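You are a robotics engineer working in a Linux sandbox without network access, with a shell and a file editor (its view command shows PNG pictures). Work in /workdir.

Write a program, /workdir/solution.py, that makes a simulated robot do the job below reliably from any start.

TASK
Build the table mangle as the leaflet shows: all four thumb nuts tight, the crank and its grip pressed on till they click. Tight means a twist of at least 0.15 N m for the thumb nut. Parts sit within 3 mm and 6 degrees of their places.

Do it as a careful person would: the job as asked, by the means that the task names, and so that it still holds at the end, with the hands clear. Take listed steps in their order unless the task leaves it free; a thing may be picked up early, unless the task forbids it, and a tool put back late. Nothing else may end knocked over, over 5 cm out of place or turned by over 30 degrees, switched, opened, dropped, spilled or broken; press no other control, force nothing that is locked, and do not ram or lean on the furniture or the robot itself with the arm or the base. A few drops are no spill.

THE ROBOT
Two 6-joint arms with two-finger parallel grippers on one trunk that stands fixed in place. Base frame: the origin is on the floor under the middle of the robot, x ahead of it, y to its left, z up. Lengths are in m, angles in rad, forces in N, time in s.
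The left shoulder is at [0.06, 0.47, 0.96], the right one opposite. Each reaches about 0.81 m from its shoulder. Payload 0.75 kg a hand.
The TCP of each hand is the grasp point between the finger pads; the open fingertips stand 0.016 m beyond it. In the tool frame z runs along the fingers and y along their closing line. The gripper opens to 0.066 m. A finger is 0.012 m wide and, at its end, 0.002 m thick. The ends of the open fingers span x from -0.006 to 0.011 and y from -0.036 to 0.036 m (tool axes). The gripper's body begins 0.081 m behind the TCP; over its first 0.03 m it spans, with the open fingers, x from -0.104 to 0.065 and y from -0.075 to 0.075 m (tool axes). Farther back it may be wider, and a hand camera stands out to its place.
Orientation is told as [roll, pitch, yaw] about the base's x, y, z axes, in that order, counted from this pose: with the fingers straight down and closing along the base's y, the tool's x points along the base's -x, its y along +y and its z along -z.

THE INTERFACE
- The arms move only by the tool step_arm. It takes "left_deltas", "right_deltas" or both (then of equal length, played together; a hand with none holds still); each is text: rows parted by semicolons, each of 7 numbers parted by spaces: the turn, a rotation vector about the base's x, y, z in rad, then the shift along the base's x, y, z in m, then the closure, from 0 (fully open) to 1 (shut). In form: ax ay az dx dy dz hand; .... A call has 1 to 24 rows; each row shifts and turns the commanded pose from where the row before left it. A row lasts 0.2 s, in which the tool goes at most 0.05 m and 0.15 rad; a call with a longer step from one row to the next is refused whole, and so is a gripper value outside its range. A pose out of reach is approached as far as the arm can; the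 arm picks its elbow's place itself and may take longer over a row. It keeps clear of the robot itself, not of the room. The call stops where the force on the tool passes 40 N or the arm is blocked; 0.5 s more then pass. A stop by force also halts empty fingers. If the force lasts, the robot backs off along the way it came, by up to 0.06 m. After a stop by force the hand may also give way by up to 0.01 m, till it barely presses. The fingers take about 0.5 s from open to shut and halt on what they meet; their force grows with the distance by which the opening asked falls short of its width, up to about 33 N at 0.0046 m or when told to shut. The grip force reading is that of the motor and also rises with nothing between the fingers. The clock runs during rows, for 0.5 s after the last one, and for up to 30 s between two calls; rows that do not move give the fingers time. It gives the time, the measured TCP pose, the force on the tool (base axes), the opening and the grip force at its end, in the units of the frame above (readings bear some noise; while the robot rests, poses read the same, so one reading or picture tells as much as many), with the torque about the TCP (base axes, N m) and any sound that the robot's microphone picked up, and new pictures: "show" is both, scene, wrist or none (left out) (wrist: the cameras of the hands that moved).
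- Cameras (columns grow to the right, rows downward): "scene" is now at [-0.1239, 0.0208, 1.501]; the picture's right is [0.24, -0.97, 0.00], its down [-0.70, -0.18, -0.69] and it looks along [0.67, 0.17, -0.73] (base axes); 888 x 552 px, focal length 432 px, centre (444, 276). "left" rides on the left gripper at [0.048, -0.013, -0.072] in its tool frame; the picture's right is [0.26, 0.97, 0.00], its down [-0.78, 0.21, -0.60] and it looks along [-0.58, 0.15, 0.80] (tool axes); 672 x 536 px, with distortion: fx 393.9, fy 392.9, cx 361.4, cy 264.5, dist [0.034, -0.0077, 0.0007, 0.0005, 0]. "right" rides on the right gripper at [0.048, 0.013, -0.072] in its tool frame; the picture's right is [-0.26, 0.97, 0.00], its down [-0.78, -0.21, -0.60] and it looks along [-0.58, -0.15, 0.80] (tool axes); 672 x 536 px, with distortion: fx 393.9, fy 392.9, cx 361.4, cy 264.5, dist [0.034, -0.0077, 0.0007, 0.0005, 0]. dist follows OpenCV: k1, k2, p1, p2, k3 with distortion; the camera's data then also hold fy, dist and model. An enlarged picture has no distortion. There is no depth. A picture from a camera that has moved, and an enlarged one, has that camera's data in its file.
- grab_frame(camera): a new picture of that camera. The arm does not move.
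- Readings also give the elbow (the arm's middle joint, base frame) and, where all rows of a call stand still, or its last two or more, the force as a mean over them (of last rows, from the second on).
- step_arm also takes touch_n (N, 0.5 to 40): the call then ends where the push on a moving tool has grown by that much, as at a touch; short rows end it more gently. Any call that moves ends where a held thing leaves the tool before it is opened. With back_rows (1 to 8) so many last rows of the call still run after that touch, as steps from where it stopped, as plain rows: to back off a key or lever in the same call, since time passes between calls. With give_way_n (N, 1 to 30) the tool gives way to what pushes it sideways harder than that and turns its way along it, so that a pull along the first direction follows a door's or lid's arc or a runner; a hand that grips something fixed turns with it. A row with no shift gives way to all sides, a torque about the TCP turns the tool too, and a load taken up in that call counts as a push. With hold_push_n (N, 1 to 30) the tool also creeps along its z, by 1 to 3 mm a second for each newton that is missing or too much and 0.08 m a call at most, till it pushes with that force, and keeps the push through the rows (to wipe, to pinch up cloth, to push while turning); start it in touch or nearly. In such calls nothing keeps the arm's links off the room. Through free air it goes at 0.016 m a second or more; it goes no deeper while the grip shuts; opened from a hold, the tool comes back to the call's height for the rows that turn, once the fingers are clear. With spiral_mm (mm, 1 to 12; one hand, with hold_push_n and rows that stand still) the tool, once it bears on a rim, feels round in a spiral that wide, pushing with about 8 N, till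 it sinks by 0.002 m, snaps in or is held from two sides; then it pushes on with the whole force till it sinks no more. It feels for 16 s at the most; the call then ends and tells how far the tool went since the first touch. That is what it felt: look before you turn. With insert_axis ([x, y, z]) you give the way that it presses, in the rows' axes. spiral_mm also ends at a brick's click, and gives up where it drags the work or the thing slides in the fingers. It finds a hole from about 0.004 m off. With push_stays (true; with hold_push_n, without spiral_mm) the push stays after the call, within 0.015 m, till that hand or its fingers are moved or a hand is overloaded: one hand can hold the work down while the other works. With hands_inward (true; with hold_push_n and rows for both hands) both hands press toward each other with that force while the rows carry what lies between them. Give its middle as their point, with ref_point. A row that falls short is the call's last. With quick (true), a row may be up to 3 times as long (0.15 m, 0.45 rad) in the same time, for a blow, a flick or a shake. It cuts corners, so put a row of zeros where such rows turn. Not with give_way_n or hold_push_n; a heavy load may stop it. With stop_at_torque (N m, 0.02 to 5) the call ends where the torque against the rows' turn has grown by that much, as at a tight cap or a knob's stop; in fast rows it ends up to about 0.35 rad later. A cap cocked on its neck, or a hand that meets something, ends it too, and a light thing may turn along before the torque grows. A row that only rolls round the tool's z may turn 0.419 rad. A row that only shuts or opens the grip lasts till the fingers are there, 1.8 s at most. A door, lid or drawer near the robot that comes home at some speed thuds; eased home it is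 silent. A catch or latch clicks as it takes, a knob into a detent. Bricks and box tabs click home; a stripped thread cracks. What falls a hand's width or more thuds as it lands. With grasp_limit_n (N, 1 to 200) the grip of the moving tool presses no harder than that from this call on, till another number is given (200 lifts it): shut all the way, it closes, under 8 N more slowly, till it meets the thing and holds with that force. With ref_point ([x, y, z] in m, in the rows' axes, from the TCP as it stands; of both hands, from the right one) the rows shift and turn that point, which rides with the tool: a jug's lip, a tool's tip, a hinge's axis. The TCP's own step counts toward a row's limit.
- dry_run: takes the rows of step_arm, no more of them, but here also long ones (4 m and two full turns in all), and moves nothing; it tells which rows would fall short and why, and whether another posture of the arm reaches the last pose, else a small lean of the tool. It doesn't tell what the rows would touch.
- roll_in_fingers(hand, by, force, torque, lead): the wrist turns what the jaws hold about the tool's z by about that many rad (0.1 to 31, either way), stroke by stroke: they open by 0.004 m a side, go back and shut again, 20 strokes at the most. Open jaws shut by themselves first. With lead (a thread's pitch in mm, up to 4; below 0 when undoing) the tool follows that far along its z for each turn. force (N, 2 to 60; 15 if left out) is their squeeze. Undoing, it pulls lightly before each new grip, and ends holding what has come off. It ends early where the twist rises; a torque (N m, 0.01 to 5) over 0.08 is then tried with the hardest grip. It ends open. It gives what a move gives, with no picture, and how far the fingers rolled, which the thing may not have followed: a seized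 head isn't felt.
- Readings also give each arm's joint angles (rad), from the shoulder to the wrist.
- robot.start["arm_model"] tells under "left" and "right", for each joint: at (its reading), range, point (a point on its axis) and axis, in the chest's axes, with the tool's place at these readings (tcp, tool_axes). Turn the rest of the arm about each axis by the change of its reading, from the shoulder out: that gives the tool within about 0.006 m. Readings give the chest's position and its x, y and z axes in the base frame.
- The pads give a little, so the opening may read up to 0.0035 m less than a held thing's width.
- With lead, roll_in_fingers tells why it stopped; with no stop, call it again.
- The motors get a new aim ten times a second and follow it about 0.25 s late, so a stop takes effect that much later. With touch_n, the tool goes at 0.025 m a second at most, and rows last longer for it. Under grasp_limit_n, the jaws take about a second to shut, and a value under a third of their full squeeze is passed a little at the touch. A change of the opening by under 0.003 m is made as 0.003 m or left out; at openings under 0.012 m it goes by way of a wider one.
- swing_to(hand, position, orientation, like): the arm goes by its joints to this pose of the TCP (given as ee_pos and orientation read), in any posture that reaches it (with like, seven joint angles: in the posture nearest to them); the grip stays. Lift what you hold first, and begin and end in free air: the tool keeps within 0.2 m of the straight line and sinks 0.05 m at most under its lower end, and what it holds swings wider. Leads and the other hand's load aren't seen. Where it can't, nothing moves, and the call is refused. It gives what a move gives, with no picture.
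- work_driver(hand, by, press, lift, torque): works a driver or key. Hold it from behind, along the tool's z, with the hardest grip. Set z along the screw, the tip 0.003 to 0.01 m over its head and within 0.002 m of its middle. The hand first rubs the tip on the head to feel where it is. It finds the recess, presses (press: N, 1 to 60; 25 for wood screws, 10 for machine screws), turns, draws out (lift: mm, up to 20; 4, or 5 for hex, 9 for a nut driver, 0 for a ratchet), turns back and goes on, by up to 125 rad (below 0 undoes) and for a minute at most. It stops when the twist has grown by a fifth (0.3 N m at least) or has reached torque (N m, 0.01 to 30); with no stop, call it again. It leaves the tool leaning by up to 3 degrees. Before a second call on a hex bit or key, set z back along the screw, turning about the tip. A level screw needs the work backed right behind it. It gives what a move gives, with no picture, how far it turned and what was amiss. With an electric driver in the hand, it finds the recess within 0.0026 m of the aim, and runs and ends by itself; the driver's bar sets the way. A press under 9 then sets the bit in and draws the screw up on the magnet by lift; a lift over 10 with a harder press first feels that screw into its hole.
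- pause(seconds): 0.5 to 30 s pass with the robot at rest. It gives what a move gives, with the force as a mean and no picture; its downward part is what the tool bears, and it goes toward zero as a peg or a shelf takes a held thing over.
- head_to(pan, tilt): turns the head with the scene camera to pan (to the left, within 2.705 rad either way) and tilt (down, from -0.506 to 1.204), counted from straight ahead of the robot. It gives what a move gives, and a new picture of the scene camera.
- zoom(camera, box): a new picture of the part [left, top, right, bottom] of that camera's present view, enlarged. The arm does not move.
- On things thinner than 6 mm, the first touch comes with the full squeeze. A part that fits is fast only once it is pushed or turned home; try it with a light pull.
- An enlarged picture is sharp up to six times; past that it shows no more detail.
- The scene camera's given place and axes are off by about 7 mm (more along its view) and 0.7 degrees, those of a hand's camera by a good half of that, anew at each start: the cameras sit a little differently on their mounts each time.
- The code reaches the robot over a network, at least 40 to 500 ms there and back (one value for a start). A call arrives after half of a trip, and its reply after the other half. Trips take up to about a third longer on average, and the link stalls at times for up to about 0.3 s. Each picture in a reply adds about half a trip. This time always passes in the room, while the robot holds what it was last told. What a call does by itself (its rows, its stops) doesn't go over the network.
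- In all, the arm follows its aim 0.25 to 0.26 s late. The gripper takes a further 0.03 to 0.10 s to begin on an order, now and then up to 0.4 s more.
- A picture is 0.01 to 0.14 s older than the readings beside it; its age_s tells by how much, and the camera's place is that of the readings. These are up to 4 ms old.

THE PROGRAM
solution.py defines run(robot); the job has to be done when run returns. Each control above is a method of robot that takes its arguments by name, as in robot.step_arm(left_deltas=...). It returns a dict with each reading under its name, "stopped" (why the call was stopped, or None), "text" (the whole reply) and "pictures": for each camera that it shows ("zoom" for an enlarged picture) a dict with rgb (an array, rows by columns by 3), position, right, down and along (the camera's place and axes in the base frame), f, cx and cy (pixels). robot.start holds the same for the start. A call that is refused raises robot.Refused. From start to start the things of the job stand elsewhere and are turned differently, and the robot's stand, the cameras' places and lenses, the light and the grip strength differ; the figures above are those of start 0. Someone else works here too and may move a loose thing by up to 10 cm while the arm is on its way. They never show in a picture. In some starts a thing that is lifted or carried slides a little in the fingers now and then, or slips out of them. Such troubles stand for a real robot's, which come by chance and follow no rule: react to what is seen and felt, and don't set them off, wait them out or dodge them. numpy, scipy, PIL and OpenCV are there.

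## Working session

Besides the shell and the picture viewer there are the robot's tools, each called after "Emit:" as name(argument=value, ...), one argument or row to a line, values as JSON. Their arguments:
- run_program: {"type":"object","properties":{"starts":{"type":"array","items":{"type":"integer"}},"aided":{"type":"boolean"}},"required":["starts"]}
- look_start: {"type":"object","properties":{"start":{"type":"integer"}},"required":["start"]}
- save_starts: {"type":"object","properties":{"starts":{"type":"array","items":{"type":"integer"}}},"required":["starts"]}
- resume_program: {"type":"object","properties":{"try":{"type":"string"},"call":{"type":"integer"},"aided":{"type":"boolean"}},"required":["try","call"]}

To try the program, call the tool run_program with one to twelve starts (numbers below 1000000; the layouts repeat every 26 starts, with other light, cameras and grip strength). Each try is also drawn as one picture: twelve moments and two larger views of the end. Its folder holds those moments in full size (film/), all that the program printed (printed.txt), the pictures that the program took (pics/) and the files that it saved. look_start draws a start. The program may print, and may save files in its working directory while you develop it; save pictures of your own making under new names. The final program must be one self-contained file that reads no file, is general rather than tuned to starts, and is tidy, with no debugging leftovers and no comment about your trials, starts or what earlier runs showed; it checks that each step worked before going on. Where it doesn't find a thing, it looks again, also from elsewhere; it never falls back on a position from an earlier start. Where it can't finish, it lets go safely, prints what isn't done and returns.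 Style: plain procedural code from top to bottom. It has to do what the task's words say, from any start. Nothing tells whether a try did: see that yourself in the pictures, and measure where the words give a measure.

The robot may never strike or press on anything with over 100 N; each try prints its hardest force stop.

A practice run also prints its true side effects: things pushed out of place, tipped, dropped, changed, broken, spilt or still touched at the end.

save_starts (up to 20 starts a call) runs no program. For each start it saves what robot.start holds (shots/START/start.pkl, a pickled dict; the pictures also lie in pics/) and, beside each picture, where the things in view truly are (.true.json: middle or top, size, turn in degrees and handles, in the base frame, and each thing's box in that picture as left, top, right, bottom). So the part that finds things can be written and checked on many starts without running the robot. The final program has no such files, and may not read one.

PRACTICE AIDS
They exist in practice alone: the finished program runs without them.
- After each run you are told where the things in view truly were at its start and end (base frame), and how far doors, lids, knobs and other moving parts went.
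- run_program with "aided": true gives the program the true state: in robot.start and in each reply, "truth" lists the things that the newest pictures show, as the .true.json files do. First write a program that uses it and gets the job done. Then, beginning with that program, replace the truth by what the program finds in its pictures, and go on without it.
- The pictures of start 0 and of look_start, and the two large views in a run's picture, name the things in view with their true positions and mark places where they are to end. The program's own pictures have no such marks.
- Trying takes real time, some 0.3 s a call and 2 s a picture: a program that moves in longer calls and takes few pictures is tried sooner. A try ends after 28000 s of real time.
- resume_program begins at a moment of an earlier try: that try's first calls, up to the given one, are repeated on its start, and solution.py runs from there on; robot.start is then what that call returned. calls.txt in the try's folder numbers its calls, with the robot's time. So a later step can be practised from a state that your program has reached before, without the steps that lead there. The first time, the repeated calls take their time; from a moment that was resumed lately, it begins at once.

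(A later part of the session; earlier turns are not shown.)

```bash
cd /workdir; cat src/30_vision.py; cat build.py; cat dv.py ed.py; ls; ls runs shots 2>/dev/null | head -100
```

```text
# ---------------------------------------------------------------- pictures

def view_of(picture):
    """A picture without distortion, with its camera's pose."""
    rgb, f, cx, cy = np.ascontiguousarray(picture["rgb"]), picture["f"], picture["cx"], picture["cy"]
    valid = np.ones(rgb.shape[:2], np.uint8)
    if "dist" in picture:
        lens = np.array([[f, 0, cx], [0, picture["fy"], cy], [0, 0, 1]])
        plain = np.array([[f, 0, cx], [0, f, cy], [0, 0, 1]])
        maps = cv2.initUndistortRectifyMap(lens, np.array(picture["dist"], float), None, plain, rgb.shape[1::-1], cv2.CV_32FC1)
        rgb, valid = cv2.remap(rgb, *maps, cv2.INTER_CUBIC), cv2.remap(valid, *maps, cv2.INTER_NEAREST)
    u, _, vt = np.linalg.svd(np.column_stack([picture["right"], picture["down"], picture["along"]]))
    told = pose(picture["position"], u @ vt)
    valid = cv2.erode(valid, np.ones((7, 7), np.uint8), borderValue=0)
    return {"rgb": rgb, "valid": valid, "f": f, "centre": np.array([cx, cy]) - 0.5, "told": told, "pose": told, "smooth": {}}


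def project(view, points):
    local = carry(inverse(view["pose"]), points)
    return view["centre"] + view["f"] * local[..., :2] / np.maximum(local[..., 2:], 0.005), local[..., 2]


def sight_line(view, pixel):
    return unit(view["pose"][:3, :3] @ np.r_[(np.asarray(pixel) - view["centre"]) / view["f"], 1])


def smoothed(view, blur):
    """The picture with its dark tones lifted, blurred by so many pixels."""
    if blur not in view["smooth"]:
        tones = np.log(np.arange(256, dtype=np.float32) + 45) * 110
        view["smooth"][blur] = cv2.GaussianBlur(tones[view["rgb"]], (0, 0), blur)
    return view["smooth"][blur]


def hidden(view, points, pixels, things):
    """Which points the things hide from the camera."""
    out = np.zeros(len(points), bool)
    if not len(points):
        return out
    low, high = pixels.min(0), pixels.max(0)
    for thing in things:
        model, back = thing["shape"], inverse(thing["pose"])
        middle, distance = project(view, middle_of(thing))
        reach = 2 * view["f"] * model["radius"] / max(distance - model["radius"], 1e-4)
        if not in_view(view, thing) or np.any(middle + reach < low) or np.any(middle - reach > high):
            continue
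        eye, local = carry(back, view["pose"][:3, 3]), carry(back, points)
        local = local + unit(eye - local) * 0.25 * MM
        for body in model["solids"]:
            outline, depth = project(view, carry(thing["pose"], body["corners"]))
            near = ~out
            if depth.min() > 0.006:
                near &= np.all((pixels >= outline.min(0)) & (pixels <= outline.max(0)), axis=1)
            if near.any() and depth.max() > 0:
                normals, offsets = body["planes"][:, :3], body["planes"][:, 3] + 0.04 * MM - thing.get("margin", 0)
                start, end = local[near] @ normals.T + offsets, normals @ eye + offsets
                crossing = start / np.where(np.abs(start - end) < 1e-12, 1e-12, start - end)
                enter = np.where(start > 0, np.where(end < start, crossing, 9), 0).max(axis=1)
                leave = np.where((end > 0) & (start <= 0), crossing, 1).min(axis=1)
                out[near] = (enter < leave) & (end.max() > 0)
    return out


def visible_edges(view, group, others, gap):
    """Points on the edges of a group of things that the view shows, about gap pixels apart.

    Gives the points, their edges' normals in the picture (outward on an outline), whether they lie
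    on an outline, and the thing that each belongs to.
    """
    found, height, width = [np.zeros((0, 9))], *view["valid"].shape
    for index, thing in enumerate(group):
        if not in_view(view, thing):
            continue
        model, T = thing["shape"], thing["pose"]
        to_eye = carry(inverse(T), view["pose"][:3, 3]) - model["points"]
        distance = np.linalg.norm(to_eye, axis=1)
        f1, f2 = (model["n1"] * to_eye).sum(1) / distance, (model["n2"] * to_eye).sum(1) / distance
        outline = (f1 > 0) != (f2 > 0)
        keep = (outline | (np.minimum(f1, f2) > 0.08) & model["sharp"]) & (model["rank"] * gap * distance < model["length"] * view["f"])
        points, along = carry(T, model["points"][keep]), model["along"][keep] @ T[:3, :3].T
        outward = (model["n1"] + model["n2"])[keep] @ T[:3, :3].T
        pixels, depth = project(view, points)
        tangent = project(view, points + along * 1e-4)[0] - pixels
        normals = unit(tangent[:, ::-1] * [1, -1])
        normals *= np.where(((project(view, points + outward * 1e-4)[0] - pixels) * normals).sum(1) < 0, -1, 1)[:, None]
        column, row = np.clip(np.round(pixels), 0, [width - 1, height - 1]).astype(int).T
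        good = (depth > 0.02) & (view["valid"][row, column] > 0) & (np.linalg.norm(tangent, axis=1) * depth > 0.25e-4 * view["f"])
        found.append(np.c_[points, normals, outline[keep], np.full(len(points), index), pixels][good])
    found = np.vstack(found)
    found = found[~hidden(view, found[:, :3], found[:, 7:], list(group) + list(others))]
    return found[:, :3], found[:, 3:5], found[:, 5] > 0, found[:, 6].astype(int)


def edge_candidates(view, pixels, normals, reach):
    """For each pixel the strongest edges across its normal: their offsets and strengths (0 to 1)."""
    blur = 0.7 if reach < 8 else 1.2 if reach < 20 else 2.0
    stride = 0.5 if reach < 8 else 1.0
    offsets = np.arange(-reach - 1, reach + 1.01, stride)
    line = pixels[:, None] + offsets[None, :, None] * normals[:, None]
    image, tangents = smoothed(view, blur), normals[:, None, ::-1] * [1, -1]
    slopes = [np.gradient(cv2.remap(image, (line + side * blur * tangents).astype(np.float32), None, cv2.INTER_CUBIC,
                                    borderMode=cv2.BORDER_REPLICATE), stride, axis=1) for side in (-2.0, 0.0, 2.0)]
    slope = np.linalg.norm(sum(slopes) / 3, axis=2) - 0.25 * np.linalg.norm(slopes[0] - slopes[2], axis=2)
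    left, middle, right = slope[:, :-2], slope[:, 1:-1], slope[:, 2:]
    peaks = np.where((middle > left) & (middle >= right), np.maximum(middle - 0.6, 0), 0)
    best = np.argsort(-peaks, axis=1)[:, :5]
    left, middle, right, peaks = (np.take_along_axis(a, best, 1) for a in (left, middle, right, peaks))
    exact = 0.5 * (left - right) / np.minimum(left - 2 * middle + right, -1e-6)
    return offsets[1:-1][best] + stride * np.clip(exact, -0.5, 0.5), peaks / (peaks + 4.0 / blur)


def edge_slopes(view, points, normals, pivot):
    """How far a step about the pivot moves the points across their edges, in pixels."""
    R = view["pose"][:3, :3]
    local = (points - view["pose"][:3, 3]) @ R
    across = np.c_[normals, -(normals * local[:, :2]).sum(1) / local[:, 2]] * view["f"] / local[:, 2:] @ R.T
    return np.c_[across, np.cross(points - pivot, across)]


def in_view(view, thing):
    local, radius = carry(inverse(view["pose"]), middle_of(thing)), thing["shape"]["radius"]
    low, high = -view["centre"] / view["f"], (view["valid"].shape[::-1] - view["centre"]) / view["f"]
    return bool(np.all(local[:2] - low * local[2] > -radius * np.hypot(1, low)) and np.all(high * local[2] - local[:2] > -radius * np.hypot(1, high)))


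def match(views, things, others=(), rig=None, reaches=(10, 4), steps=None, gap=5.0):
    """Moves things till their edges lie on those in the pictures, each as far as its "cov" allows.

    The rig, a hand or the head, may move as well and takes along the views and things that ride on
    it. steps[0] is the rig's step about its pivot and steps[1:] are those of the things about their
    middles. Each thing gets a score, the share of its edge points that found an edge.
    """
    rig = rig or {"pivot": np.zeros(3)}
    steps = np.zeros((len(things) + 1, 6)) if steps is None else steps.copy()
    pivots = [rig["pivot"]] + [middle_of(thing) for thing in things]
    free = [k for k, item in enumerate([rig] + things) if "cov" in item]
    weight = block_diag(*[np.linalg.inv(([rig] + things)[k]["cov"]) for k in free])
    riding = np.array([thing.get("rides", False) for thing in things], int)
    seen, hits, owners = 0 * weight, np.zeros(0), np.zeros(0, int)
    for reach in tuple(reaches) + (None,):
        lift = nudge(steps[0], pivots[0])
        here = [ridden(dict(thing, pose=nudge(step, pivot) @ thing["pose"]), lift) for thing, step, pivot in zip(things, steps[1:], pivots[1:])]
        shifted = [ridden(view, lift) for view in views]
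        if reach is None:
            break
        data = []
        for view in shifted:
            screens = [ridden(thing, lift) for thing in list(others) + view.get("screens", [])]
            points, normals, _, owner = visible_edges(view, here, screens, gap if reach < 8 else 1.5 * gap)
            if len(points):
                slopes = np.zeros((len(points), len(steps), 6))
                slopes[:, 0] = edge_slopes(view, points, normals, pivots[0] + steps[0, :3]) * (riding[owner] - view.get("rides", 0))[:, None]
                slopes[np.arange(len(points)), owner + 1] = edge_slopes(view, points, normals, np.array([middle_of(t) for t in here])[owner])
                data.append((slopes[:, free].reshape(len(points), -1), owner, *edge_candidates(view, project(view, points)[0], normals, reach)))
        if not data:
            continue
        slopes, owners, offsets, strengths = (np.concatenate(part) for part in zip(*data))
        step = np.zeros(len(weight))
        for width in np.geomspace(reach / 2, max(0.7, reach / 7), 7):
            share = strengths * np.exp(-0.5 * ((offsets - (slopes @ step)[:, None]) / width) ** 2)
            total = share.sum(1) + 1e-9
            trust = total / (total + 0.2) * np.minimum(total, 1) / (2 * width) ** 2
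            seen = slopes.T @ (slopes * trust[:, None])
            step = np.linalg.solve(seen + weight, slopes.T @ (trust * (share * offsets).sum(1) / total) - weight @ steps[free].ravel())
        steps[free] += step.reshape(-1, 6)
        hits = (strengths * np.exp(-0.5 * (offsets - (slopes @ step)[:, None]) ** 2)).max(axis=1)
    covs = np.linalg.inv(seen + weight)
    covs = {k: covs[6 * n:6 * n + 6, 6 * n:6 * n + 6] for n, k in enumerate(free)}
    counts = np.bincount(owners, minlength=len(things))
    scores = np.bincount(owners, hits, len(things)) / np.maximum(counts, 1)
    return {"steps": steps, "things": here, "views": shifted, "covs": covs, "scores": scores, "counts": counts, "lift": lift,
            "score": hits.sum() / (len(hits) + 5), "strain": float(steps[free].ravel() @ weight @ steps[free].ravel())}


def ridden(item, lift):
    return dict(item, pose=lift @ item["pose"]) if item.get("rides") else item


def edge_fields(image, blur=1.0):
    """How strongly each pixel lies on an edge, as the cosine and sine of twice the edge's angle."""
    gx, gy = cv2.Sobel(image, -1, 1, 0) / 8, cv2.Sobel(image, -1, 0, 1) / 8
    xx, xy, yy = (gx * gx).sum(2), (gx * gy).sum(2), (gy * gy).sum(2)
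    power = np.sqrt(xx + yy) + 1e-6
    return [cv2.GaussianBlur(a / power / (power + 6), (0, 0), blur) for a in (xx - yy, 2 * xy)]


def fields_of(view, scale):
    if ("fields", scale) not in view["smooth"]:
        view["smooth"]["fields", scale] = edge_fields(smoothed(view, 0.7 if scale == 1 else 0.6 * scale)[::scale, ::scale])
    return view["smooth"]["fields", scale]


def best_shifts(view, group, others, reach, count):
    """The shifts in the picture, of up to reach pixels, at which the group's edges meet most edges."""
    scale = max(1, int(round(reach / 20)))
    points, normals, _, _ = visible_edges(view, group, others, 3.0 * scale)
    if len(points) < 8:
        return []
    half = int(reach / scale) + 1
    fields = [np.pad(field, (half, half + 1)) for field in fields_of(view, scale)]
    total = np.zeros((2 * half + 1,) * 2, np.float32)
    for (u, v), (nx, ny) in zip(np.round(project(view, points)[0] / scale).astype(int), normals):
        window = np.s_[v:v + 2 * half + 1, u:u + 2 * half + 1]
        total += (nx * nx - ny * ny) * fields[0][window] + 2 * nx * ny * fields[1][window]
    rows, columns = np.nonzero(total == cv2.dilate(total, np.ones((5, 5), np.uint8)))
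    order = np.argsort(-total[rows, columns])[:count]
    return [(total[rows[k], columns[k]] / len(points), (np.array([columns[k], rows[k]]) - half) * scale) for k in order]


def search(view, things, others=(), rig=None, count=3):
    """Like match, from several starts. What may be far off is the rig or, with none, the one thing."""
    points = visible_edges(view, things, others, 8.0)[0]
    if len(points) < 4:
        return match([view], things, others, rig, (4,))
    cov, pivot, row, sign = (rig["cov"], rig["pivot"], 0, -1) if rig else (things[0]["cov"], middle_of(things[0]), 1, 1)
    slopes = np.stack([sign * edge_slopes(view, points, np.tile(axis, (len(points), 1)), pivot) for axis in np.eye(2)], axis=1)
    common = slopes.mean(0)
    gain = cov @ common.T @ np.linalg.inv(common @ cov @ common.T + np.eye(2))
    reach = min(3 * np.sqrt(np.linalg.eigvalsh(common @ cov @ common.T)[-1]), 160)
    rest = np.linalg.cholesky(cov - gain @ common @ cov + 1e-12 * np.eye(6))
    _, sizes, modes = np.linalg.svd(slopes.reshape(-1, 6) @ rest / np.sqrt(len(points)), full_matrices=False)
    starts = []
    for share in (0, -1, 1, -2, 2)[:1 if sizes[0] < 3 else 3 if sizes[0] < 6 else 5] if reach > 6 else ():
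        steps = np.zeros((len(things) + 1, 6))
        steps[row] = share * rest @ modes[0]
        bent = match([view], things, others, rig, (), steps)
        for value, shift in best_shifts(bent["views"][0], bent["things"], [ridden(t, bent["lift"]) for t in others], reach, count):
            start = steps.copy()
            start[row] += gain @ shift
            starts.append((value, start))
    starts.sort(key=lambda start: -start[0])
    starts = [start for value, start in starts[:count] if value > 0.75 * starts[0][0]] or [None]
    reaches = (int(np.clip(2.5 * sizes[0], 8, 30)), 8, 4)[int(sizes[0] < 4):]
    return max((match([view], things, others, rig, reaches, start) for start in starts), key=lambda fit: fit["score"] - 0.002 * fit["strain"])


def scatter(views, thing, others, count=4):
    """Like match for one thing, from the best of many random steps within its "cov"."""
    rng, pivot, root = np.random.default_rng(0), middle_of(thing), np.linalg.cholesky(thing["cov"] + 1e-12 * np.eye(6))
    edges = [(view, *visible_edges(view, [thing], list(others) + view.get("screens", []), 9.0)[:2]) for view in views]
    steps = rng.standard_normal((1, 2400, 6)) * rng.choice([0.4, 0.8, 1.3], (1, 2400, 1)) @ root.T
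    for scale, keep in ((4, 24), (2, 1)):
        values = np.zeros(steps.shape[:2])
        for view, points, normals in edges:
            swung = np.cross(steps[..., None, 3:], points - pivot)
            pixels = project(view, points + steps[..., None, :3] + swung + np.cross(steps[..., None, 3:], swung) / 2)[0]
            (nx, ny), (cosine, sine) = normals.T, fields_of(view, scale)
            column, row = np.moveaxis(np.clip(np.round(pixels / scale), 0, np.array(sine.shape[::-1]) - 1).astype(int), -1, 0)
            values += cosine[row, column] @ (nx * nx - ny * ny) + sine[row, column] @ (2 * nx * ny)
        order = np.argsort(-values, axis=1)[:, :keep]
        best, values = np.take_along_axis(steps, order[..., None], 1).reshape(-1, 6), np.take_along_axis(values, order, 1).ravel()
        steps = best[:, None] + 0.12 * rng.standard_normal((len(best), 60, 6)) @ root.T
    starts = [np.zeros(6)]
    for step in best[np.argsort(-values)]:
        if len(starts) <= count and all(norm((step - start) * np.repeat([1, thing["shape"]["radius"]], 3)) > 2 * MM for start in starts):
            starts.append(step)
    return max((match(views, [thing], others, None, (10, 6, 4), np.array([0 * start, start])) for start in starts),
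               key=lambda fit: fit["score"] - 0.002 * fit["strain"])


def silhouette(view, things, scale=1):
    """The pixels that the things cover."""
    mask = np.zeros(view["valid"][::scale, ::scale].shape, np.uint8)
    for thing in things:
        for body in thing["shape"]["solids"] if in_view(view, thing) else ():
            pixels, depth = project(view, carry(thing["pose"], body["corners"]))
            if depth.max() > 0.01:
                cv2.fillConvexPoly(mask, cv2.convexHull(np.round(pixels / scale * 8).astype(np.int32)), 1, shift=3)
    return mask
import sys,glob,os
a=dict(x.split('=') for x in sys.argv[1:] if '=' in x)
s=''.join(open(f).read() for f in sorted(glob.glob('/workdir/src/[0-9][0-9]_*.py')))
if 'final' not in sys.argv:
    r=a.get('resume')
    if r:
        run,tag=r.split(':'); r=os.path.abspath(sorted(glob.glob(glob.glob(f'/workdir/runs/{run}*')[0]+f'/ck_*{tag}.pkl'))[-1]); print(r)
    tr=[n for n in ("pick","confirm","put_down","fit_part","offer","line_up","slide_in","survey","scout","search_bench","screw_on","press_on","hang_crank","set_aside","look_again","insert","reach_for") if f'def {n}(' in s]
    s+=f'\nDEV_RESUME={r!r}\nDEV_LAST={int(a.get("last",99))}\nDEV_SCRIPT={a.get("script")!r}\nDEV_CAP={int(a.get("cap",6500))}\nDEV_SKIP=[{a.get("skip","")}]\nDEV_TRACE={tr!r}\n'+open('/workdir/src/devtail.py').read()
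open(a.get('out','/workdir/solution.py'),'w').write(s); compile(s,'solution.py','exec')
from dev import *
import time
os.system('python build.py out=/tmp/s.py'); V={}; exec(open('/tmp/s.py').read(),V); globals().update({k:v for k,v in V.items() if k[0]!='_'})
def ck(run,tag): 
    d=glob.glob(f'runs/{run}*')[0]; return d,dload(sorted(glob.glob(d+f'/ck_*{tag}.pkl'))[-1])
def pics(d): return sorted(glob.glob(d+'/pics/*.png'),key=lambda f:int(os.path.basename(f).split('_')[0]))
def edit(p,*pairs):
    p='/workdir/src/'+p; s=open(p).read()
    for a,b in pairs:
        assert s.count(a)==1,(p,a[:70],s.count(a)); s=s.replace(a,b)
    open(p,'w').write(s)
def between(p,a,b,new):
    p='/workdir/src/'+p; s=open(p).read(); i=s.index(a); j=s.index(b,i+1) if b else len(s)
    open(p,'w').write(s[:i]+new+s[j:])
an1.py
an10.py
an11.py
an12.py
an2.py
an3.py
an4.py
an5.py
an6.py
an7.py
an8.py
an9.py
ba.pkl
ba.py
build.py
cal1.pkl
cal1.py
chk.py
dev.py
dv.py
ed.py
g1.py
g2.py
g3.py
lay.py
lay2.py
lg.py
log.txt
models_par.py
mont.py
mv.py
obs6.pkl
ov.py
ov1.py
ov2.py
pics
reg.pkl
runs
shots
solution.py
src
src_bak1
st.py
start0
t1.py
t2.py
t3.py
t9.py
tri.py
w1.py
w10.py
w11.py
w12.py
w13.py
w14.py
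w15.py
w16.py
w17.py
w18.py
w19.py
w2.py
w20.py
w3.py
w4.py
w5.py
w6.py
w7.py
w8.py
w9.py
w9p.py
x1.py
x2.py
x3.py
runs:
002_start1
004_start0
005_start1
006_start1
007_start0
007_start10
007_start11
007_start12
007_start2
007_start3
007_start4
007_start5
007_start6
007_start7
007_start8
007_start9
008_start13
008_start14
008_start15
008_start16
008_start17
008_start18
008_start19
008_start20
008_start21
008_start22
008_start23
008_start25
009_start1
009_start28
009_start55
010_start1
011_start1
012_start2
013_start1
013_start2
013_start4
014_start4
015_start4
016_start1
016_start2
016_start4
017_start4
018_start4
019_start4
020_start4
021_start4
022_start4
023_start4
024_start4
025_start4
026_start4
027_start4
028_start4
029_start105
029_start107
029_start116
029_start127

shots:
0
1
10
11
12
13
14
15
16
17
18
19
2
20
21
22
23
24
25
3
4
5
6
7
8
9
```

```bash
cd /workdir; cat w6.py; cat dev.py; cat w18.py; cat st.py lg.py; ls *.pkl; ls shots/3 shots/3/pics; head -c 1500 shots/3/pics/*scene*.true.json
```

```text
from dev import *
import time
from w4 import survey
V=load(['10_math.py','20_models.py','25_parts.py','30_vision.py','40_find.py']); globals().update({k:v for k,v in V.items() if k[0]!='_'})
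REG=pickle.load(open('reg.pkl','rb')); ims=[]; lab=[]
for s in [int(a) for a in sys.argv[1:]] or REG:
    B,T,vs=survey(s)
    for v,P in zip(vs,REG[s]): v['pose']=P
    th=[thing_at(n,np.eye(4)) for n in('board','holders','base')]; sc=[thing_at(n,np.eye(4)) for n in('table','leaflet')]; t=time.time()
    find_parts(vs[:3],th,sc); bad=[]
    for x in T:
        c=[y for y in th if y['name']==x['name']]
        y=min(c,key=lambda y:norm(middle_of(y)-middle_of(x)),default=None)
        if y is None or norm(middle_of(y)-middle_of(x))>.015: bad.append('MISS '+x['name']+str((middle_of(x)*1000).round())); continue
        tl=angle_between(y['pose'][:3,2],Z)/DEG; 
        if x['name']=='buffer': tl=min(tl,180-tl)
        d=norm(middle_of(y)-middle_of(x))/MM; a=turn_apart(x['name'],x['pose'][:3,:3],y['pose'][:3,:3])/DEG
        if x['name'] in('drive roller','top roller'): a=min(a,180-a)
        if d>(2.5 if x['name']!='drive roller' else 4) or (a>6 if x['tilt']==0 else abs(tl-x['tilt'])>8): bad.append('%s d%.1f a%.0f tilt %.0f/%d r%.2f'%(x['name'],d,a,tl,x['tilt'],y['rating']))
    low=min(th[3:],key=lambda y:y['rating'])
    print(s,'%.0fs'%(time.time()-t),missing(th),bad,'low',low['name'],'%.2f'%low['rating'],[(y['name'],round(y['rating'],2),y['leaning']) for y in th if y['name'] in('crank','grip')],flush=True)
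    for y in th:
        if y['name'] in('crank','grip'): ims.append(overlay(V,vs[2],[y],s=200,crop='auto',gap=2.5)); lab.append(s)
sheet(ims,cols=8,labels=lab)
import json,glob,pickle,sys,os
import numpy as np
from PIL import Image,ImageDraw
np.set_printoptions(precision=2,suppress=True,linewidth=200)
def load(files):
    V={'PIXEL_ORIGIN':0.5}
    exec(compile(''.join(open('src/'+f).read() for f in files),'lib','exec'),V); return V
def picture(f):
    p=json.load(open(f[:-4]+'.json')); p['rgb']=np.asarray(Image.open(f).convert('RGB')); return p
def overlay(V,view,group,others=(),s=1,crop=None,gap=3,col=(0,255,255)):
    im=Image.fromarray(view['rgb']); 
    pts=V['visible_edges'](view,group,others,gap)[0]; uv=V['project'](view,pts)[0]
    if crop=='auto' and len(uv): crop=(*(uv.min(0)-20).astype(int),*(uv.max(0)+20).astype(int))
    if crop is not None and crop!='auto': im=im.crop(crop); uv=uv-crop[:2]
    if s>20: s=s/max(im.size)
    im=im.resize((int(im.width*s),int(im.height*s)),Image.BICUBIC); d=ImageDraw.Draw(im)
    for u,v in (uv+.5)*s-.5: d.rectangle((u,v,u+0.9,v+0.9),fill=col)
    return im
def sheet(ims,out='pics/m.png',cols=3,labels=None):
    w=max(i.width for i in ims); h=max(i.height for i in ims)
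    W=Image.new('RGB',(cols*w,h*((len(ims)+cols-1)//cols)))
    for k,i in enumerate(ims):
        i=i.copy()
        if labels: ImageDraw.Draw(i).text((3,3),str(labels[k]),fill=(255,255,0),font_size=14,stroke_width=1,stroke_fill=(0,0,0))
        W.paste(i,(k%cols*w,k//cols*h))
    W.save(out)
from dv import *
for run,tag in (('029_start107','end'),('029_start116','s00')):
    d,c=ck(run,tag); cell=c['cell']; part=loose_parts(cell,'drip pan')[0]; goals=goals_of(cell,STEPS[0])
    hands=list(cell['hands'].values()); obstacles=without(cell["things"], part) + screens_of(cell)[:3]
    print(run,'base',pstr(cell['mounted']['base',0]['pose']))
    holder=[h for h in hands if h['held']]
    if holder:
        h=holder[0]; g=inverse(h['grasp']); print(pstr(g))
        for goal in goals:
            print(rough_costs([h],goal,g[None],np.array([h['pinch']])), stop_cost(h,goal,g,h['pinch'],obstacles,[]))
            T=goal['pose']@g
            for b in bodies(h,reachable(h,T),h['pinch']+6.5*MM,T)[:5] if reachable(h,T) is not None else []:
                print('  ',b['name'],[(o['name'],round(gap_between(b,o,5*MM)*1000,1)) for o in obstacles if gap_between(b,o,5*MM)<5*MM])
    else:
        G,W,O=grasps_of('drip pan'); start=dict(pose=part['pose'],way=Z,travel=HOVER,cost=0)
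        a=rough_costs(hands,start,G,W); b=np.min([rough_costs(hands,g,G,W) for g in goals],0)
        print((a<NEVER).sum(1),(b<NEVER).sum(1),((a+b)<NEVER).sum(1))
        for arm,g in sorted(zip(*np.nonzero(a+b<NEVER)),key=lambda k:(a+b)[k])[:12]:
            h=hands[arm]; print(arm,g,round((a+b)[arm,g],1),np.round(G[g][:3,2],1),mm(carry(G[g],TIP)),fits_round('drip pan',g),stop_cost(h,start,G[g],W[g],obstacles,[part]),[stop_cost(h,q,G[g],W[g],obstacles,[dict(part,pose=q['pose'])]) for q in goals])
import sys,glob,re
for d in sorted(glob.glob(f'/workdir/runs/{sys.argv[1]}*')):
    L=open(d+'/log.txt').read().split('\n'); out=[]; cur=None
    for l in L:
        m=re.search(r'^\s*(\d+).*=== STEP (\d+)',l)
        if m: cur=[f's{m[2]}@{m[1]}']; out.append(cur); continue
        if cur is None: cur=['pre']; out.append(cur)
        for k,t in (('pick = False','pickF'),('slide_in = False','slideF'),('fit_part = False','fitF'),('PUT_DOWN','relay'),('SURVEY','survey'),('STOPPED','STOP'),('LOST','LOST'),('s None','noplan'),('Traceback','CRASH'),('seated False','unseated'),('screw_on = False','screwF'),('press_on = False','pressF'),('SLIP','slip'),('DROP','drop')):
            if k in l and not (t=='survey' and cur[0]=='pre'): cur.append(t)
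    def fmt(c):
        r=[]
        for t in c[1:]:
            if r and r[-1][0]==t: r[-1][1]+=1
            else: r.append([t,1])
        return c[0]+('['+' '.join(t+(str(n) if n>1 else '') for t,n in r)+']' if r else '')
    print(d.split('/')[-1],' '.join(map(fmt,out)),'|',L[-2][:50])
import sys,glob,re
d=glob.glob(f'/workdir/runs/{sys.argv[1]}*')[0]; a,b=int(sys.argv[2]),int(sys.argv[3]); pat=sys.argv[4] if len(sys.argv)>4 else ''
for l in open(d+'/log.txt'):
    try: n=int(l[:5])
    except: 
        if a<=n<=b: print(l.rstrip())
        continue
    if a<=n<=b and re.search(pat,l):
        l=l[:5]+l[10:].strip(); l=re.sub(r'\[\s+','[',l); l=re.sub(r'\s+\]',']',l); l=re.sub(r'\s+',' ',l); l=re.sub(r'(?<![\d])-?0\.(?!\d)','0',l); l=re.sub(r'\| \w[\w ]* 0.00/0 \[.*?\] \[.*?\]','',l)
        l=re.sub(r'\[(-?0(\.[012])? ?){3}\]','~',l); l=re.sub(r' F \[.*?\]','',l) if len(sys.argv)<6 else l; l=re.sub(r' \d+\.\ds','',l)
        print(l[:200])
ba.pkl
cal1.pkl
obs6.pkl
reg.pkl
shots/3:
pics
start.pkl

shots/3/pics:
000_left.json
000_left.png
000_left.true.json
000_right.json
000_right.png
000_right.true.json
000_scene.json
000_scene.png
000_scene.true.json
{"time_s": 0.0, "things": [{"name": "drip pan", "centre": [0.468, 0.025, 0.76], "size": [0.158, 0.1, 0.02], "yaw": -90.0, "tilt": 0, "foot_top_z": [0.75, 0.77], "box": [541, 282, 631, 349]}, {"name": "side frame", "centre": [0.463, 0.505, 0.829], "size": [0.016, 0.072, 0.158], "yaw": -90.0, "tilt": 0, "foot_top_z": [0.75, 0.908], "box": [361, 182, 391, 251]}, {"name": "lower bearing", "centre": [0.256, 0.616, 0.761], "size": [0.027, 0.032, 0.023], "yaw": -127.0, "tilt": 0, "foot_top_z": [0.75, 0.773], "box": [273, 276, 293, 296]}, {"name": "upper bearing", "centre": [0.278, 0.505, 0.766], "size": [0.027, 0.032, 0.032],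 "yaw": -90.0, "tilt": 0, "foot_top_z": [0.75, 0.782], "box": [322, 286, 344, 308]}, {"name": "rubber buffer", "centre": [0.368, -0.045, 0.759], "size": [0.028, 0.016, 0.018], "yaw": -7.0, "tilt": 0, "foot_top_z": [0.75, 0.768], "box": [601, 358, 617, 378]}, {"name": "side frame", "centre": [0.463, 0.58, 0.829], "size": [0.016, 0.072, 0.158], "yaw": -90.0, "tilt": 0, "foot_top_z": [0.75, 0.908], "box": [330, 172, 363, 240]}, {"name": "lower bearing", "centre": [0.39, 0.609, 0.761], "size": [0.027, 0.032, 0.023], "yaw": -55.0, "tilt": 0, "foot_top_z": [0.75, 0.773], "box": [317, 237, 331, 255]}, {"name": "upper bearing", "centre": [0.373, 0.555, 0.766], "size": [0.027, 0.032, 0.032], "yaw": -85.0, "tilt": 0, "foot_top_z": [0.75, 0.782], "box": [329, 249, 349, 268]}, {"name": "rubber buffer", "centre": [0.325, -0.008, 0.759], "size": [0.028, 0.016, 0.018], "yaw": 
```

```bash
cd /workdir; python st.py 029 | head -120; ls pics | head -50
```

```text
029_start105 pre s0@24[unseated fitF] s1@170 s2@208 s3@241 s4@278 s5@318 s6@380[unseated fitF] s7@496 s8@533 s9@573[relay] s10@656[relay] s11@751 s12@804 s13@925 s14@1018 s15@1130 s16@1217[STOP pressF slideF STOP3 slideF fitF relay STOP pressF slideF STOP pressF slideF fitF relay] s17@1508[slideF STOP3 slideF STOP fitF STOP LOST STOP LOST4 STOP LOST CRASH] | 1799 2943  END real 5386 cpu 287
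029_start107 pre s0@23[noplan6] |   39   98  END real 156 cpu 37
029_start116 pre s0@23[noplan6] |   38  115  END real 161 cpu 34
029_start127 pre s0@24 s1@107 s2@157 s3@191 s4@228 s5@259 s6@321[unseated fitF STOP fitF STOP fitF unseated fitF unseated fitF STOP2 fitF] |  533  789  END real 1114 cpu 101
all0.png
all1.png
all2.png
m.png
m1.png
m2.png
sL0.png
sL1.png
sR0.png
sR1.png
```

View /workdir/start0/pics/000_scene.png

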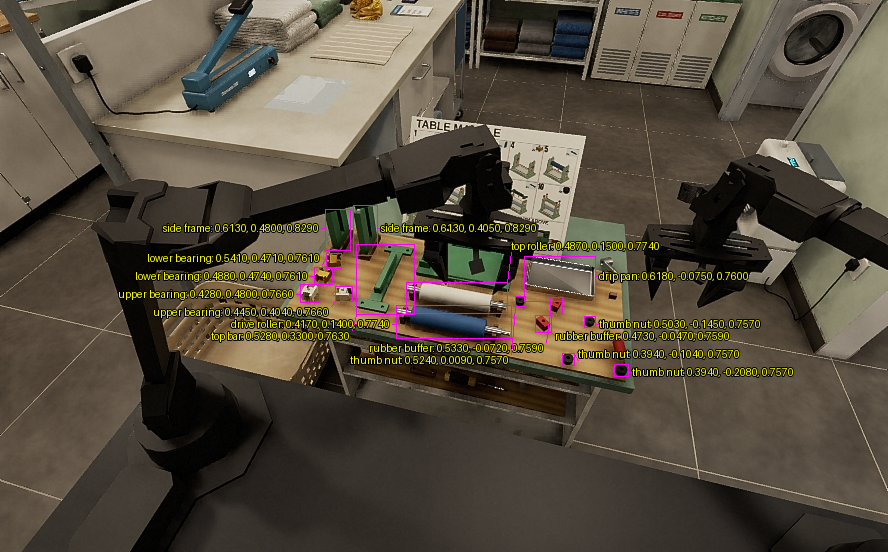

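```bash
cd /workdir; cat w4.py | head -40; python lg.py 029_start127 321 533 | grep -v '^ *[0-9]* look' | head -150
```

```text
from dev import *
import time
V=load(['10_math.py','20_models.py','30_vision.py']); globals().update({k:v for k,v in V.items() if k[0]!='_'})
DXY={0:(.15,0),1:(0,0),2:(0,.05),3:(0,.1),4:(.05,0),5:(.05,.05),6:(.05,.15),7:(.05,.05),8:(.05,.1),9:(0,0),10:(0,-.05),11:(0,.05),12:(.1,0),13:(.05,.05),14:(.05,.05),15:(0,.15),16:(.05,0),17:(0,0),18:(0,-.05),19:(.05,.1),20:(0,-.05),21:(0,.1),22:(.1,.1),23:(.05,-.05),24:(.15,-.05),25:(.05,.1)}
NM={'side frame':'frame','rubber buffer':'buffer'}
def truth(s):
    L=pickle.load(open(glob.glob(f'runs/00[78]_start{s}')[0]+'/log.pkl','rb')); B=np.array([.4576+DXY[s][0],.15+DXY[s][1],.75]); T={}
    for e in L:
        for t in e.get('truth',[]): T[t['name'],tuple(np.round(t['centre'],2))]=t
    out=[]
    for t in T.values():
        n=NM.get(t['name'],t['name'])
        if n not in SHAPES: continue
        R=turn(Z*(t['yaw']+90)*DEG); out.append(dict(name=n,shape=SHAPES[n],tilt=t['tilt'],pose=pose(np.array(t['centre'])-B-R@SHAPES[n]['middle'],R)))
    return B,out
def survey(s):
    B,T=truth(s); d=glob.glob(f'runs/00[78]_start{s}')[0]; vs=[view_of(picture(f)) for f in sorted(glob.glob(d+'/pics/*zoom.png'))]
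    for v in vs: v['pose']=pose(-B)@v['told']; v['rides']=True
    return B,T,vs
BENCH=[dict(name=n,shape=SHAPES[n],pose=np.eye(4)) for n in('board','holders','base')]
if __name__=='__main__':
  out={}
  for s in DXY:
    if s in (1,24): continue
    B,T,vs=survey(s); t=time.time(); big=[x for x in T if x['name'] in('frame','drive roller','top roller','top bar')]
    r=search(vs[1],BENCH+big,[],dict(pivot=vs[1]['pose'][:3,3],cov=spread(8,.8)))
    r=match(vs[:3],BENCH+big,[],dict(pivot=vs[1]['pose'][:3,3],cov=spread(8,.8)),(12,6,4),r['steps']); P=[v['pose'] for v in r['views']]; sc=['%.2f'%r['score'],'%.1fs'%(time.time()-t),'|']; t=time.time()
    for v in vs[3:]:
        r=search(v,BENCH+[x for x in T if x['tilt']==0],[],dict(pivot=carry(v['pose'],Z*.08),cov=spread(6,3))); P.append(r['views'][0]['pose']); sc.append('%.2f(%.1f,%.0f)'%(r['score'],norm(r['steps'][0,3:])/DEG,norm(r['steps'][0,:3])/MM))
    print(s,*sc,'%.1fs'%(time.time()-t)); out[s]=P
  pickle.dump(out,open('reg.pkl','wb'))
 321 inspect drive roller 0.77 ~ at [0 -9.9 76.]
 321 seated True [0.1 0.1 76.] [-0.1 -0.5 -0.2] seat [0.1 0.3 76.1] ~
 321 fit_part = True
 321 === STEP 6 ('top roller', 0) real 694 cpu 69
 321 plan top roller [-120.9 -0.3 24.1] ~ left cost 0.1 n1 w40 z@pick [0 0 -10.] z@stop [3. 0 -10.] goal
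 321 PICK
 321 REACH_FOR
 322 fingers 66.0 -> 66.1 0.1
 324 move l 37 by [192.7 -577.3 -233.9] miss [-3.1 0.1 -1.7]
 324 CONFIRM
 326 confirm = True
 327 fingers 54.0 -> 53.9 0.0
 328 move l 5 by [1.6 -3.2 -26.6] miss [0.4 -0.4 1.5]
 331 move l 3 by [0.1 0.5 -17.6] miss [0.3 -0.5 -2.1]
 338 settle [0.1 0.4 2.4 0.1 0 0.1] -> 0.8 in 5
 338 reach_for = True
 339 fingers 0.0 -> 39.5 32.6
 340 move l 8 by [0 0 45.] miss [0 -1. -4.9]
 342 pick = True
 342 plan top roller [-121. -0.4 64.4] [0.3 1. 0.5] left cost 0.2 n1 w40 z@pick [0 0 -10.] z@stop [5. 0 -9.] goal
 342 FIT_PART
 342 INSERT
 343 move l 17 by [113.4 0.6 126.] miss [-1.1 -1.9 -1.7]
 345 OFFER
 346 move l 3 by [0 5.7 -13.3] miss [0.2 -0.1 -1.8]
 348 LINE_UP
 348 line_up = True
 349 move l 2 by [-0.2 0.8 -7.5] miss ~
 351 LINE_UP
 351 line_up = True
 351 offer = True
 351 SLIDE_IN
 352 move l 4 by [0.1 -0.2 -9.8] miss [0 1.1 0.8] C
 355 slide_to 44.0 True [-0.3 1.1 44.5]
 356 move l 8 by [0.2 -1.1 -38.5] miss [-1. 3.1 -0.3] C
 359 slide_to 6.0 True [-0.5 2.3 5.9]
 359 LINE_UP
 361 settle [0.5 -2.3 0 -0.3 0.2 0.2] -> 0.8 in 2
 363 line_up = True
 364 move l 2 by [-0.2 0 -8.9] miss [-0.4 0.4 2.7] C
 367 slide_to -1.5 True [0 -0.6 1.6]
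 367 slide_in = True
 367 insert = True
 369 fingers 54.0 -> 54.2 0.0
 370 move l 3 by [-6.4 0.2 10.1] miss [2.5 -3.3 8.5]
 371 move l 3 by [-18. 1.1 27.6] miss [-0.3 0.6 0.6]
 375 move l 40 by [-285.9 579.6 136.6] miss [1.9 0.4 1.5]
 377 inspect top roller 0.84 ~ at [0.4 -2.1 115.9]
 377 seated False [0.4 -2.1 115.9] ~ seat [0 0.4 116.1] ~
 377 fit_part = False
 377 plan top roller [0.4 -2.1 115.9] ~ left cost 0.2 n1 w40 z@pick [3. 0 -10.] z@stop [3. 0 -10.] goal
 377 PICK
 377 REACH_FOR
 378 fingers 66.0 -> 66.1 0.2
 380 move l 38 by [298.6 -579.6 -143.2] miss [-1.7 -1.1 3.1]
 383 fingers 54.0 -> 53.9 0.1
 384 move l 6 by [10. -0.7 -29.3] miss [-0.5 -0.5 -4.2]
 390 settle [1.5 0.2 1.6 -0.1 -0.1 0.1] -> 0.4 in 4
 391 move l 3 by [4.2 -0.5 -15.8] miss [-0.1 -0.8 1.6]
 397 settle [0.4 1. -1.7 0 0 -0.1] -> 0.2 in 4
 397 reach_for = True
 398 fingers 0.0 -> 39.5 32.9
 399 move l 11 by [0 0 65.] miss [-1. 4.2 -25.]
 401 pick = True
 401 plan top roller [-0.6 3.3 156.1] [1.3 2.4 0.3] left cost 0.2 n1 w40 z@pick [2. 0 -10.] z@stop [3. 0 -10.] goal
 401 FIT_PART
 401 INSERT
 402 STOPPED step_arm stopped in row 6 (left hand): the force on the tool passed its limit at 40 N (the readings are from after the stop); the commanded pose is now the measured one
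 402 move l 3 by [0 -1. 36.] miss [-0.2 -1.2 -20.3]
 402 insert = False
 402 fit_part = False
 402 plan top roller [-0.7 1.1 171.8] [1.2 1.9 0.8] left cost 0.2 n1 w40 z@pick [2. 0 -10.] z@stop [3. 0 -10.] goal
 402 FIT_PART
 402 INSERT
 403 STOPPED step_arm stopped in row 3 (left hand): the force on the tool passed its limit at 40 N (the readings are from after the stop); the commanded pose is now the measured one
 403 move l 2 by [0.2 1.2 20.3] miss [-3.4 2.1 -27.4]
 403 insert = False
 403 fit_part = False
 403 SET_ASIDE
 403 plan top roller [-4. 4.4 164.7] [1.7 2.3 0.9] left cost 0.2 n1 w40 z@pick [2. 0 -10.] z@stop [3. 0 -10.] goal
 403 FIT_PART
 403 INSERT
 404 move l 2 by [3.4 -2. 27.4] miss [-1.4 1.5 -26.3]
 406 OFFER
 407 move l 3 by [1.4 -1.2 13.5] miss [-0.8 0.3 11.4]
 409 LINE_UP
 409 line_up = True
 410 move l 4 by [1. -0.2 -19.9] miss [-1.3 1. 1.4]
 412 LINE_UP
 417 settle [1.3 -0.8 -0.6 0.1 -0.3 -0.2] -> 1.1 in 5
 419 line_up = True
 419 offer = True
 419 SLIDE_IN
 420 move l 5 by [0.6 -0.6 -10.2] miss [0.7 -0.2 -2.2] C
 423 slide_to 44.0 True [0.6 1.1 41.5]
 424 move l 8 by [-0.6 0.4 -35.5] miss [-0.5 -0.4 -0.2] C
 427 slide_to 6.0 True [0.6 -0.3 6.]
 427 LINE_UP
 429 settle [-0.6 1.8 0 0.9 0.4 0] -> 1.0 in 2
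 431 line_up = True
 432 move l 2 by [0.3 0.8 -6.9] miss [-0.2 1.5 2.3] C
 435 slide_to -1.5 True [-0.2 3.6 1.7]
 435 slide_in = True
 435 insert = True
 437 fingers 54.0 -> 53.6 0.0
 438 move l 3 by [-3.2 0 11.6] miss [2.3 0.4 9.6]
 439 move l 3 by [-9.2 0.3 31.7] miss [0.2 -0.9 1.3]
 443 move l 38 by [-301.8 573.9 127.7] miss [0.6 0.6 0]
 445 inspect top roller 0.85 ~ at [0.4 4.3 115.8]
 445 seated False [0.4 4.3 115.8] ~ seat [0.1 0.5 116.1] ~
 445 fit_part = False
 445 plan top roller [0.4 4.3 115.8] ~ left cost 0.2 n1 w40 z@pick [3. 0 -10.] z@stop [3. 0 -10.] goal
 445 PICK
 445 REACH_FOR
 446 fingers 66.0 -> 66.1 0.1
 448 move l 38 by [301.1 -574.9 -141.7] miss [0.7 -1.5 1.9]
 451 fingers 54.0 -> 53.9 0.0
 452 move l 5 by [6.4 0.8 -28.6] miss [-1.7 1.9 -4.]
 459 settle [2.5 -1.4 1.5 -0.1 -0.2 -0.1] -> 0.5 in 5
 462 move l 3 by [4.7 -0.5 -16.] miss [-0.5 0.2 -1.7]
 465 settle [0.3 -0.1 1.3 0 0 0] -> 0.6 in 1
 465 reach_for = True
 466 fingers 0.0 -> 39.5 32.9
 467 move l 11 by [0 0 65.] miss [-1.3 0.1 -6.3]
 469 pick = True
 469 plan top roller [-0.8 5.3 174.4] [0 2. 1.] left cost 0.1 n1 w40 z@pick [2. 0 -10.] z@stop [3. 0 -10.] goal
 469 FIT_PART
 469 INSERT
 470 move l 2 by [0.4 -5.5 17.6] miss [1.4 -1.4 0.8]
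 472 OFFER
 473 move l 3 by [-1.1 1.9 -13.8] miss [-0.9 0.2 -1.6]
 475 LINE_UP
 475 line_up = True
 476 move l 2 by [0.6 -0.4 -7.5] miss [0 0.8 0.8]
 478 LINE_UP
 481 settle [0.1 -0.9 -0.2 -0.2 0 0.1] -> 0.7 in 3
 483 line_up = True
 483 offer = True
 483 SLIDE_IN
 484 move l 5 by [0.1 -0.4 -10.4] miss [-0.5 2.1 -1.] C
 487 slide_to 44.0 True [-0.1 1.6 41.6]
 488 move l 8 by [0.1 -2.3 -35.6] miss [-0.7 3.2 -0.5] C
 491 slide_to 6.0 True [0 3.7 5.1]
 491 LINE_UP
 493 settle [0 -4.5 0.3 -1.4 0.7 0.1] -> 0.9 in 2
 495 line_up = True
 496 move l 2 by [-0.3 -0.2 -5.1] miss [0.4 -0.8 1.5] C
 499 slide_to -1.5 True [0.5 -1.8 0.6]
 499 slide_in = True
 499 insert = True
```

```bash
cd /workdir; python lg.py 029_start127 397 412 '' F; python lg.py 029_start127 499 540 'move|STOP|slide_to|seated' F; cat ov.py; S=.7 python ov.py 029_start127 401 406
```

```text
 397 settle [0.4 1. -1.7 0 0 -0.1] -> 0.2 in 4
 397 reach_for = True
 398 fingers 0.0 -> 39.5 32.9
 399 move l 11 by [0 0 65.] miss [-1. 4.2 -25.] F [5.3, -2.8, -12.7]
 401 look l [0.5 0.7 0] [0.1 -0.2 0.4] | held 0.77/477 ~ [0.3 -0.7 -0.2]
 401 pick = True
 401 plan top roller [-0.6 3.3 156.1] [1.3 2.4 0.3] left cost 0.2 n1 w40 z@pick [2. 0 -10.] z@stop [3. 0 -10.] goal
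 401 FIT_PART
 401 INSERT
 402 STOPPED step_arm stopped in row 6 (left hand): the force on the tool passed its limit at 40 N (the readings are from after the stop); the commanded pose is now the measured one
 402 move l 3 by [0 -1. 36.] miss [-0.2 -1.2 -20.3] F [-5.1, 5.6, -2.2]
 402 insert = False
 402 fit_part = False
 402 plan top roller [-0.7 1.1 171.8] [1.2 1.9 0.8] left cost 0.2 n1 w40 z@pick [2. 0 -10.] z@stop [3. 0 -10.] goal
 402 FIT_PART
 402 INSERT
 403 STOPPED step_arm stopped in row 3 (left hand): the force on the tool passed its limit at 40 N (the readings are from after the stop); the commanded pose is now the measured one
 403 move l 2 by [0.2 1.2 20.3] miss [-3.4 2.1 -27.4] F [-10.0, 8.8, -3.3]
 403 insert = False
 403 fit_part = False
 403 SET_ASIDE
 403 plan top roller [-4. 4.4 164.7] [1.7 2.3 0.9] left cost 0.2 n1 w40 z@pick [2. 0 -10.] z@stop [3. 0 -10.] goal
 403 FIT_PART
 403 INSERT
 404 move l 2 by [3.4 -2. 27.4] miss [-1.4 1.5 -26.3] F [5.1, -5.2, -10.4]
 406 look l ~ ~ | held 0.74/503 ~ [0.5 1.1 0] | frame 0.70/441 ~ ~ | frame 0.74/412 ~ ~
 406 OFFER
 407 move l 3 by [1.4 -1.2 13.5] miss [-0.8 0.3 11.4] F [4.2, -4.5, -5.0]
 409 look l [-0.2 0.1 -0.5] ~ | held 0.70/500 ~ ~ | frame 0.72/320 ~ ~ | frame 0.79/369 ~ ~
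 409 LINE_UP
 409 line_up = True
 410 move l 4 by [1. -0.2 -19.9] miss [-1.3 1. 1.4] F [-13.8, 11.3, -11.0]
 412 look l [0.1 -0.1 0.5] ~ | held 0.72/497 ~ ~ | frame 0.71/375 ~ ~ | frame 0.75/403 ~ ~
 412 LINE_UP
 499 slide_to -1.5 True [0.5 -1.8 0.6]
 502 move l 3 by [-3.4 0 11.5] miss [3.8 -3. 9.7] F [11.2, -10.8, 1.9]
 503 move l 3 by [-10.1 0.8 31.4] miss [-0.2 1.3 -1.7] F [5.2, -5.1, -1.3]
 507 move l 39 by [-303.2 581.3 131.5] miss [-0.3 -0.9 2.8] F [-1.1, -1.1, -2.8]
 509 seated False [0.7 -1.4 115.8] ~ seat [0.2 0.5 116.1] ~
 512 move l 38 by [301. -578.3 -144.5] miss [1.2 0.3 -2.8] F [13.3, -12.7, 2.5]
 516 move l 5 by [6.1 -1.2 -24.6] miss [-1.4 0.5 0.5] F [5.3, -4.5, -0.8]
 521 move l 3 by [4.4 -0.3 -16.2] miss [-0.3 -1.3 0.2] F [6.6, -4.5, -0.7]
 530 STOPPED step_arm stopped in row 14 (left hand): the force on the tool passed its limit at 40 N (the readings are from after the stop); the commanded pose is now the measured one
 530 move l 11 by [0 0 65.] miss [-1. 4.9 -25.2] F [-2.2, 2.9, -2.4]
 533 STOPPED step_arm stopped in row 4 (left hand): the force on the tool passed its limit at 40 N (the readings are from after the stop); the commanded pose is now the measured one
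 533 move l 4 by [-3.2 -5.2 38.] miss [1.5 9.2 -50.5] F [-10.3, 10.4, -4.6]
from dev import *
d=glob.glob(f'runs/{sys.argv[1]}*')[0]; ims=[]; lab=[]; S=float(os.environ.get('S',1))
F=sorted(glob.glob(d+'/ov/*.jpg')); N=np.array([int(f[-8:-4]) for f in F])
for a in sys.argv[2:]:
    k=np.abs(N-int(a)).argmin(); im=Image.open(F[k]); im=im.point(lambda v:255*(v/255)**.8); ims.append(im.resize((int(im.width*S),int(im.height*S)),Image.LANCZOS)); lab.append(N[k])
sheet(ims,cols=min(len(ims),2 if S>.8 else 3 if S>.55 else 4),labels=lab)
```

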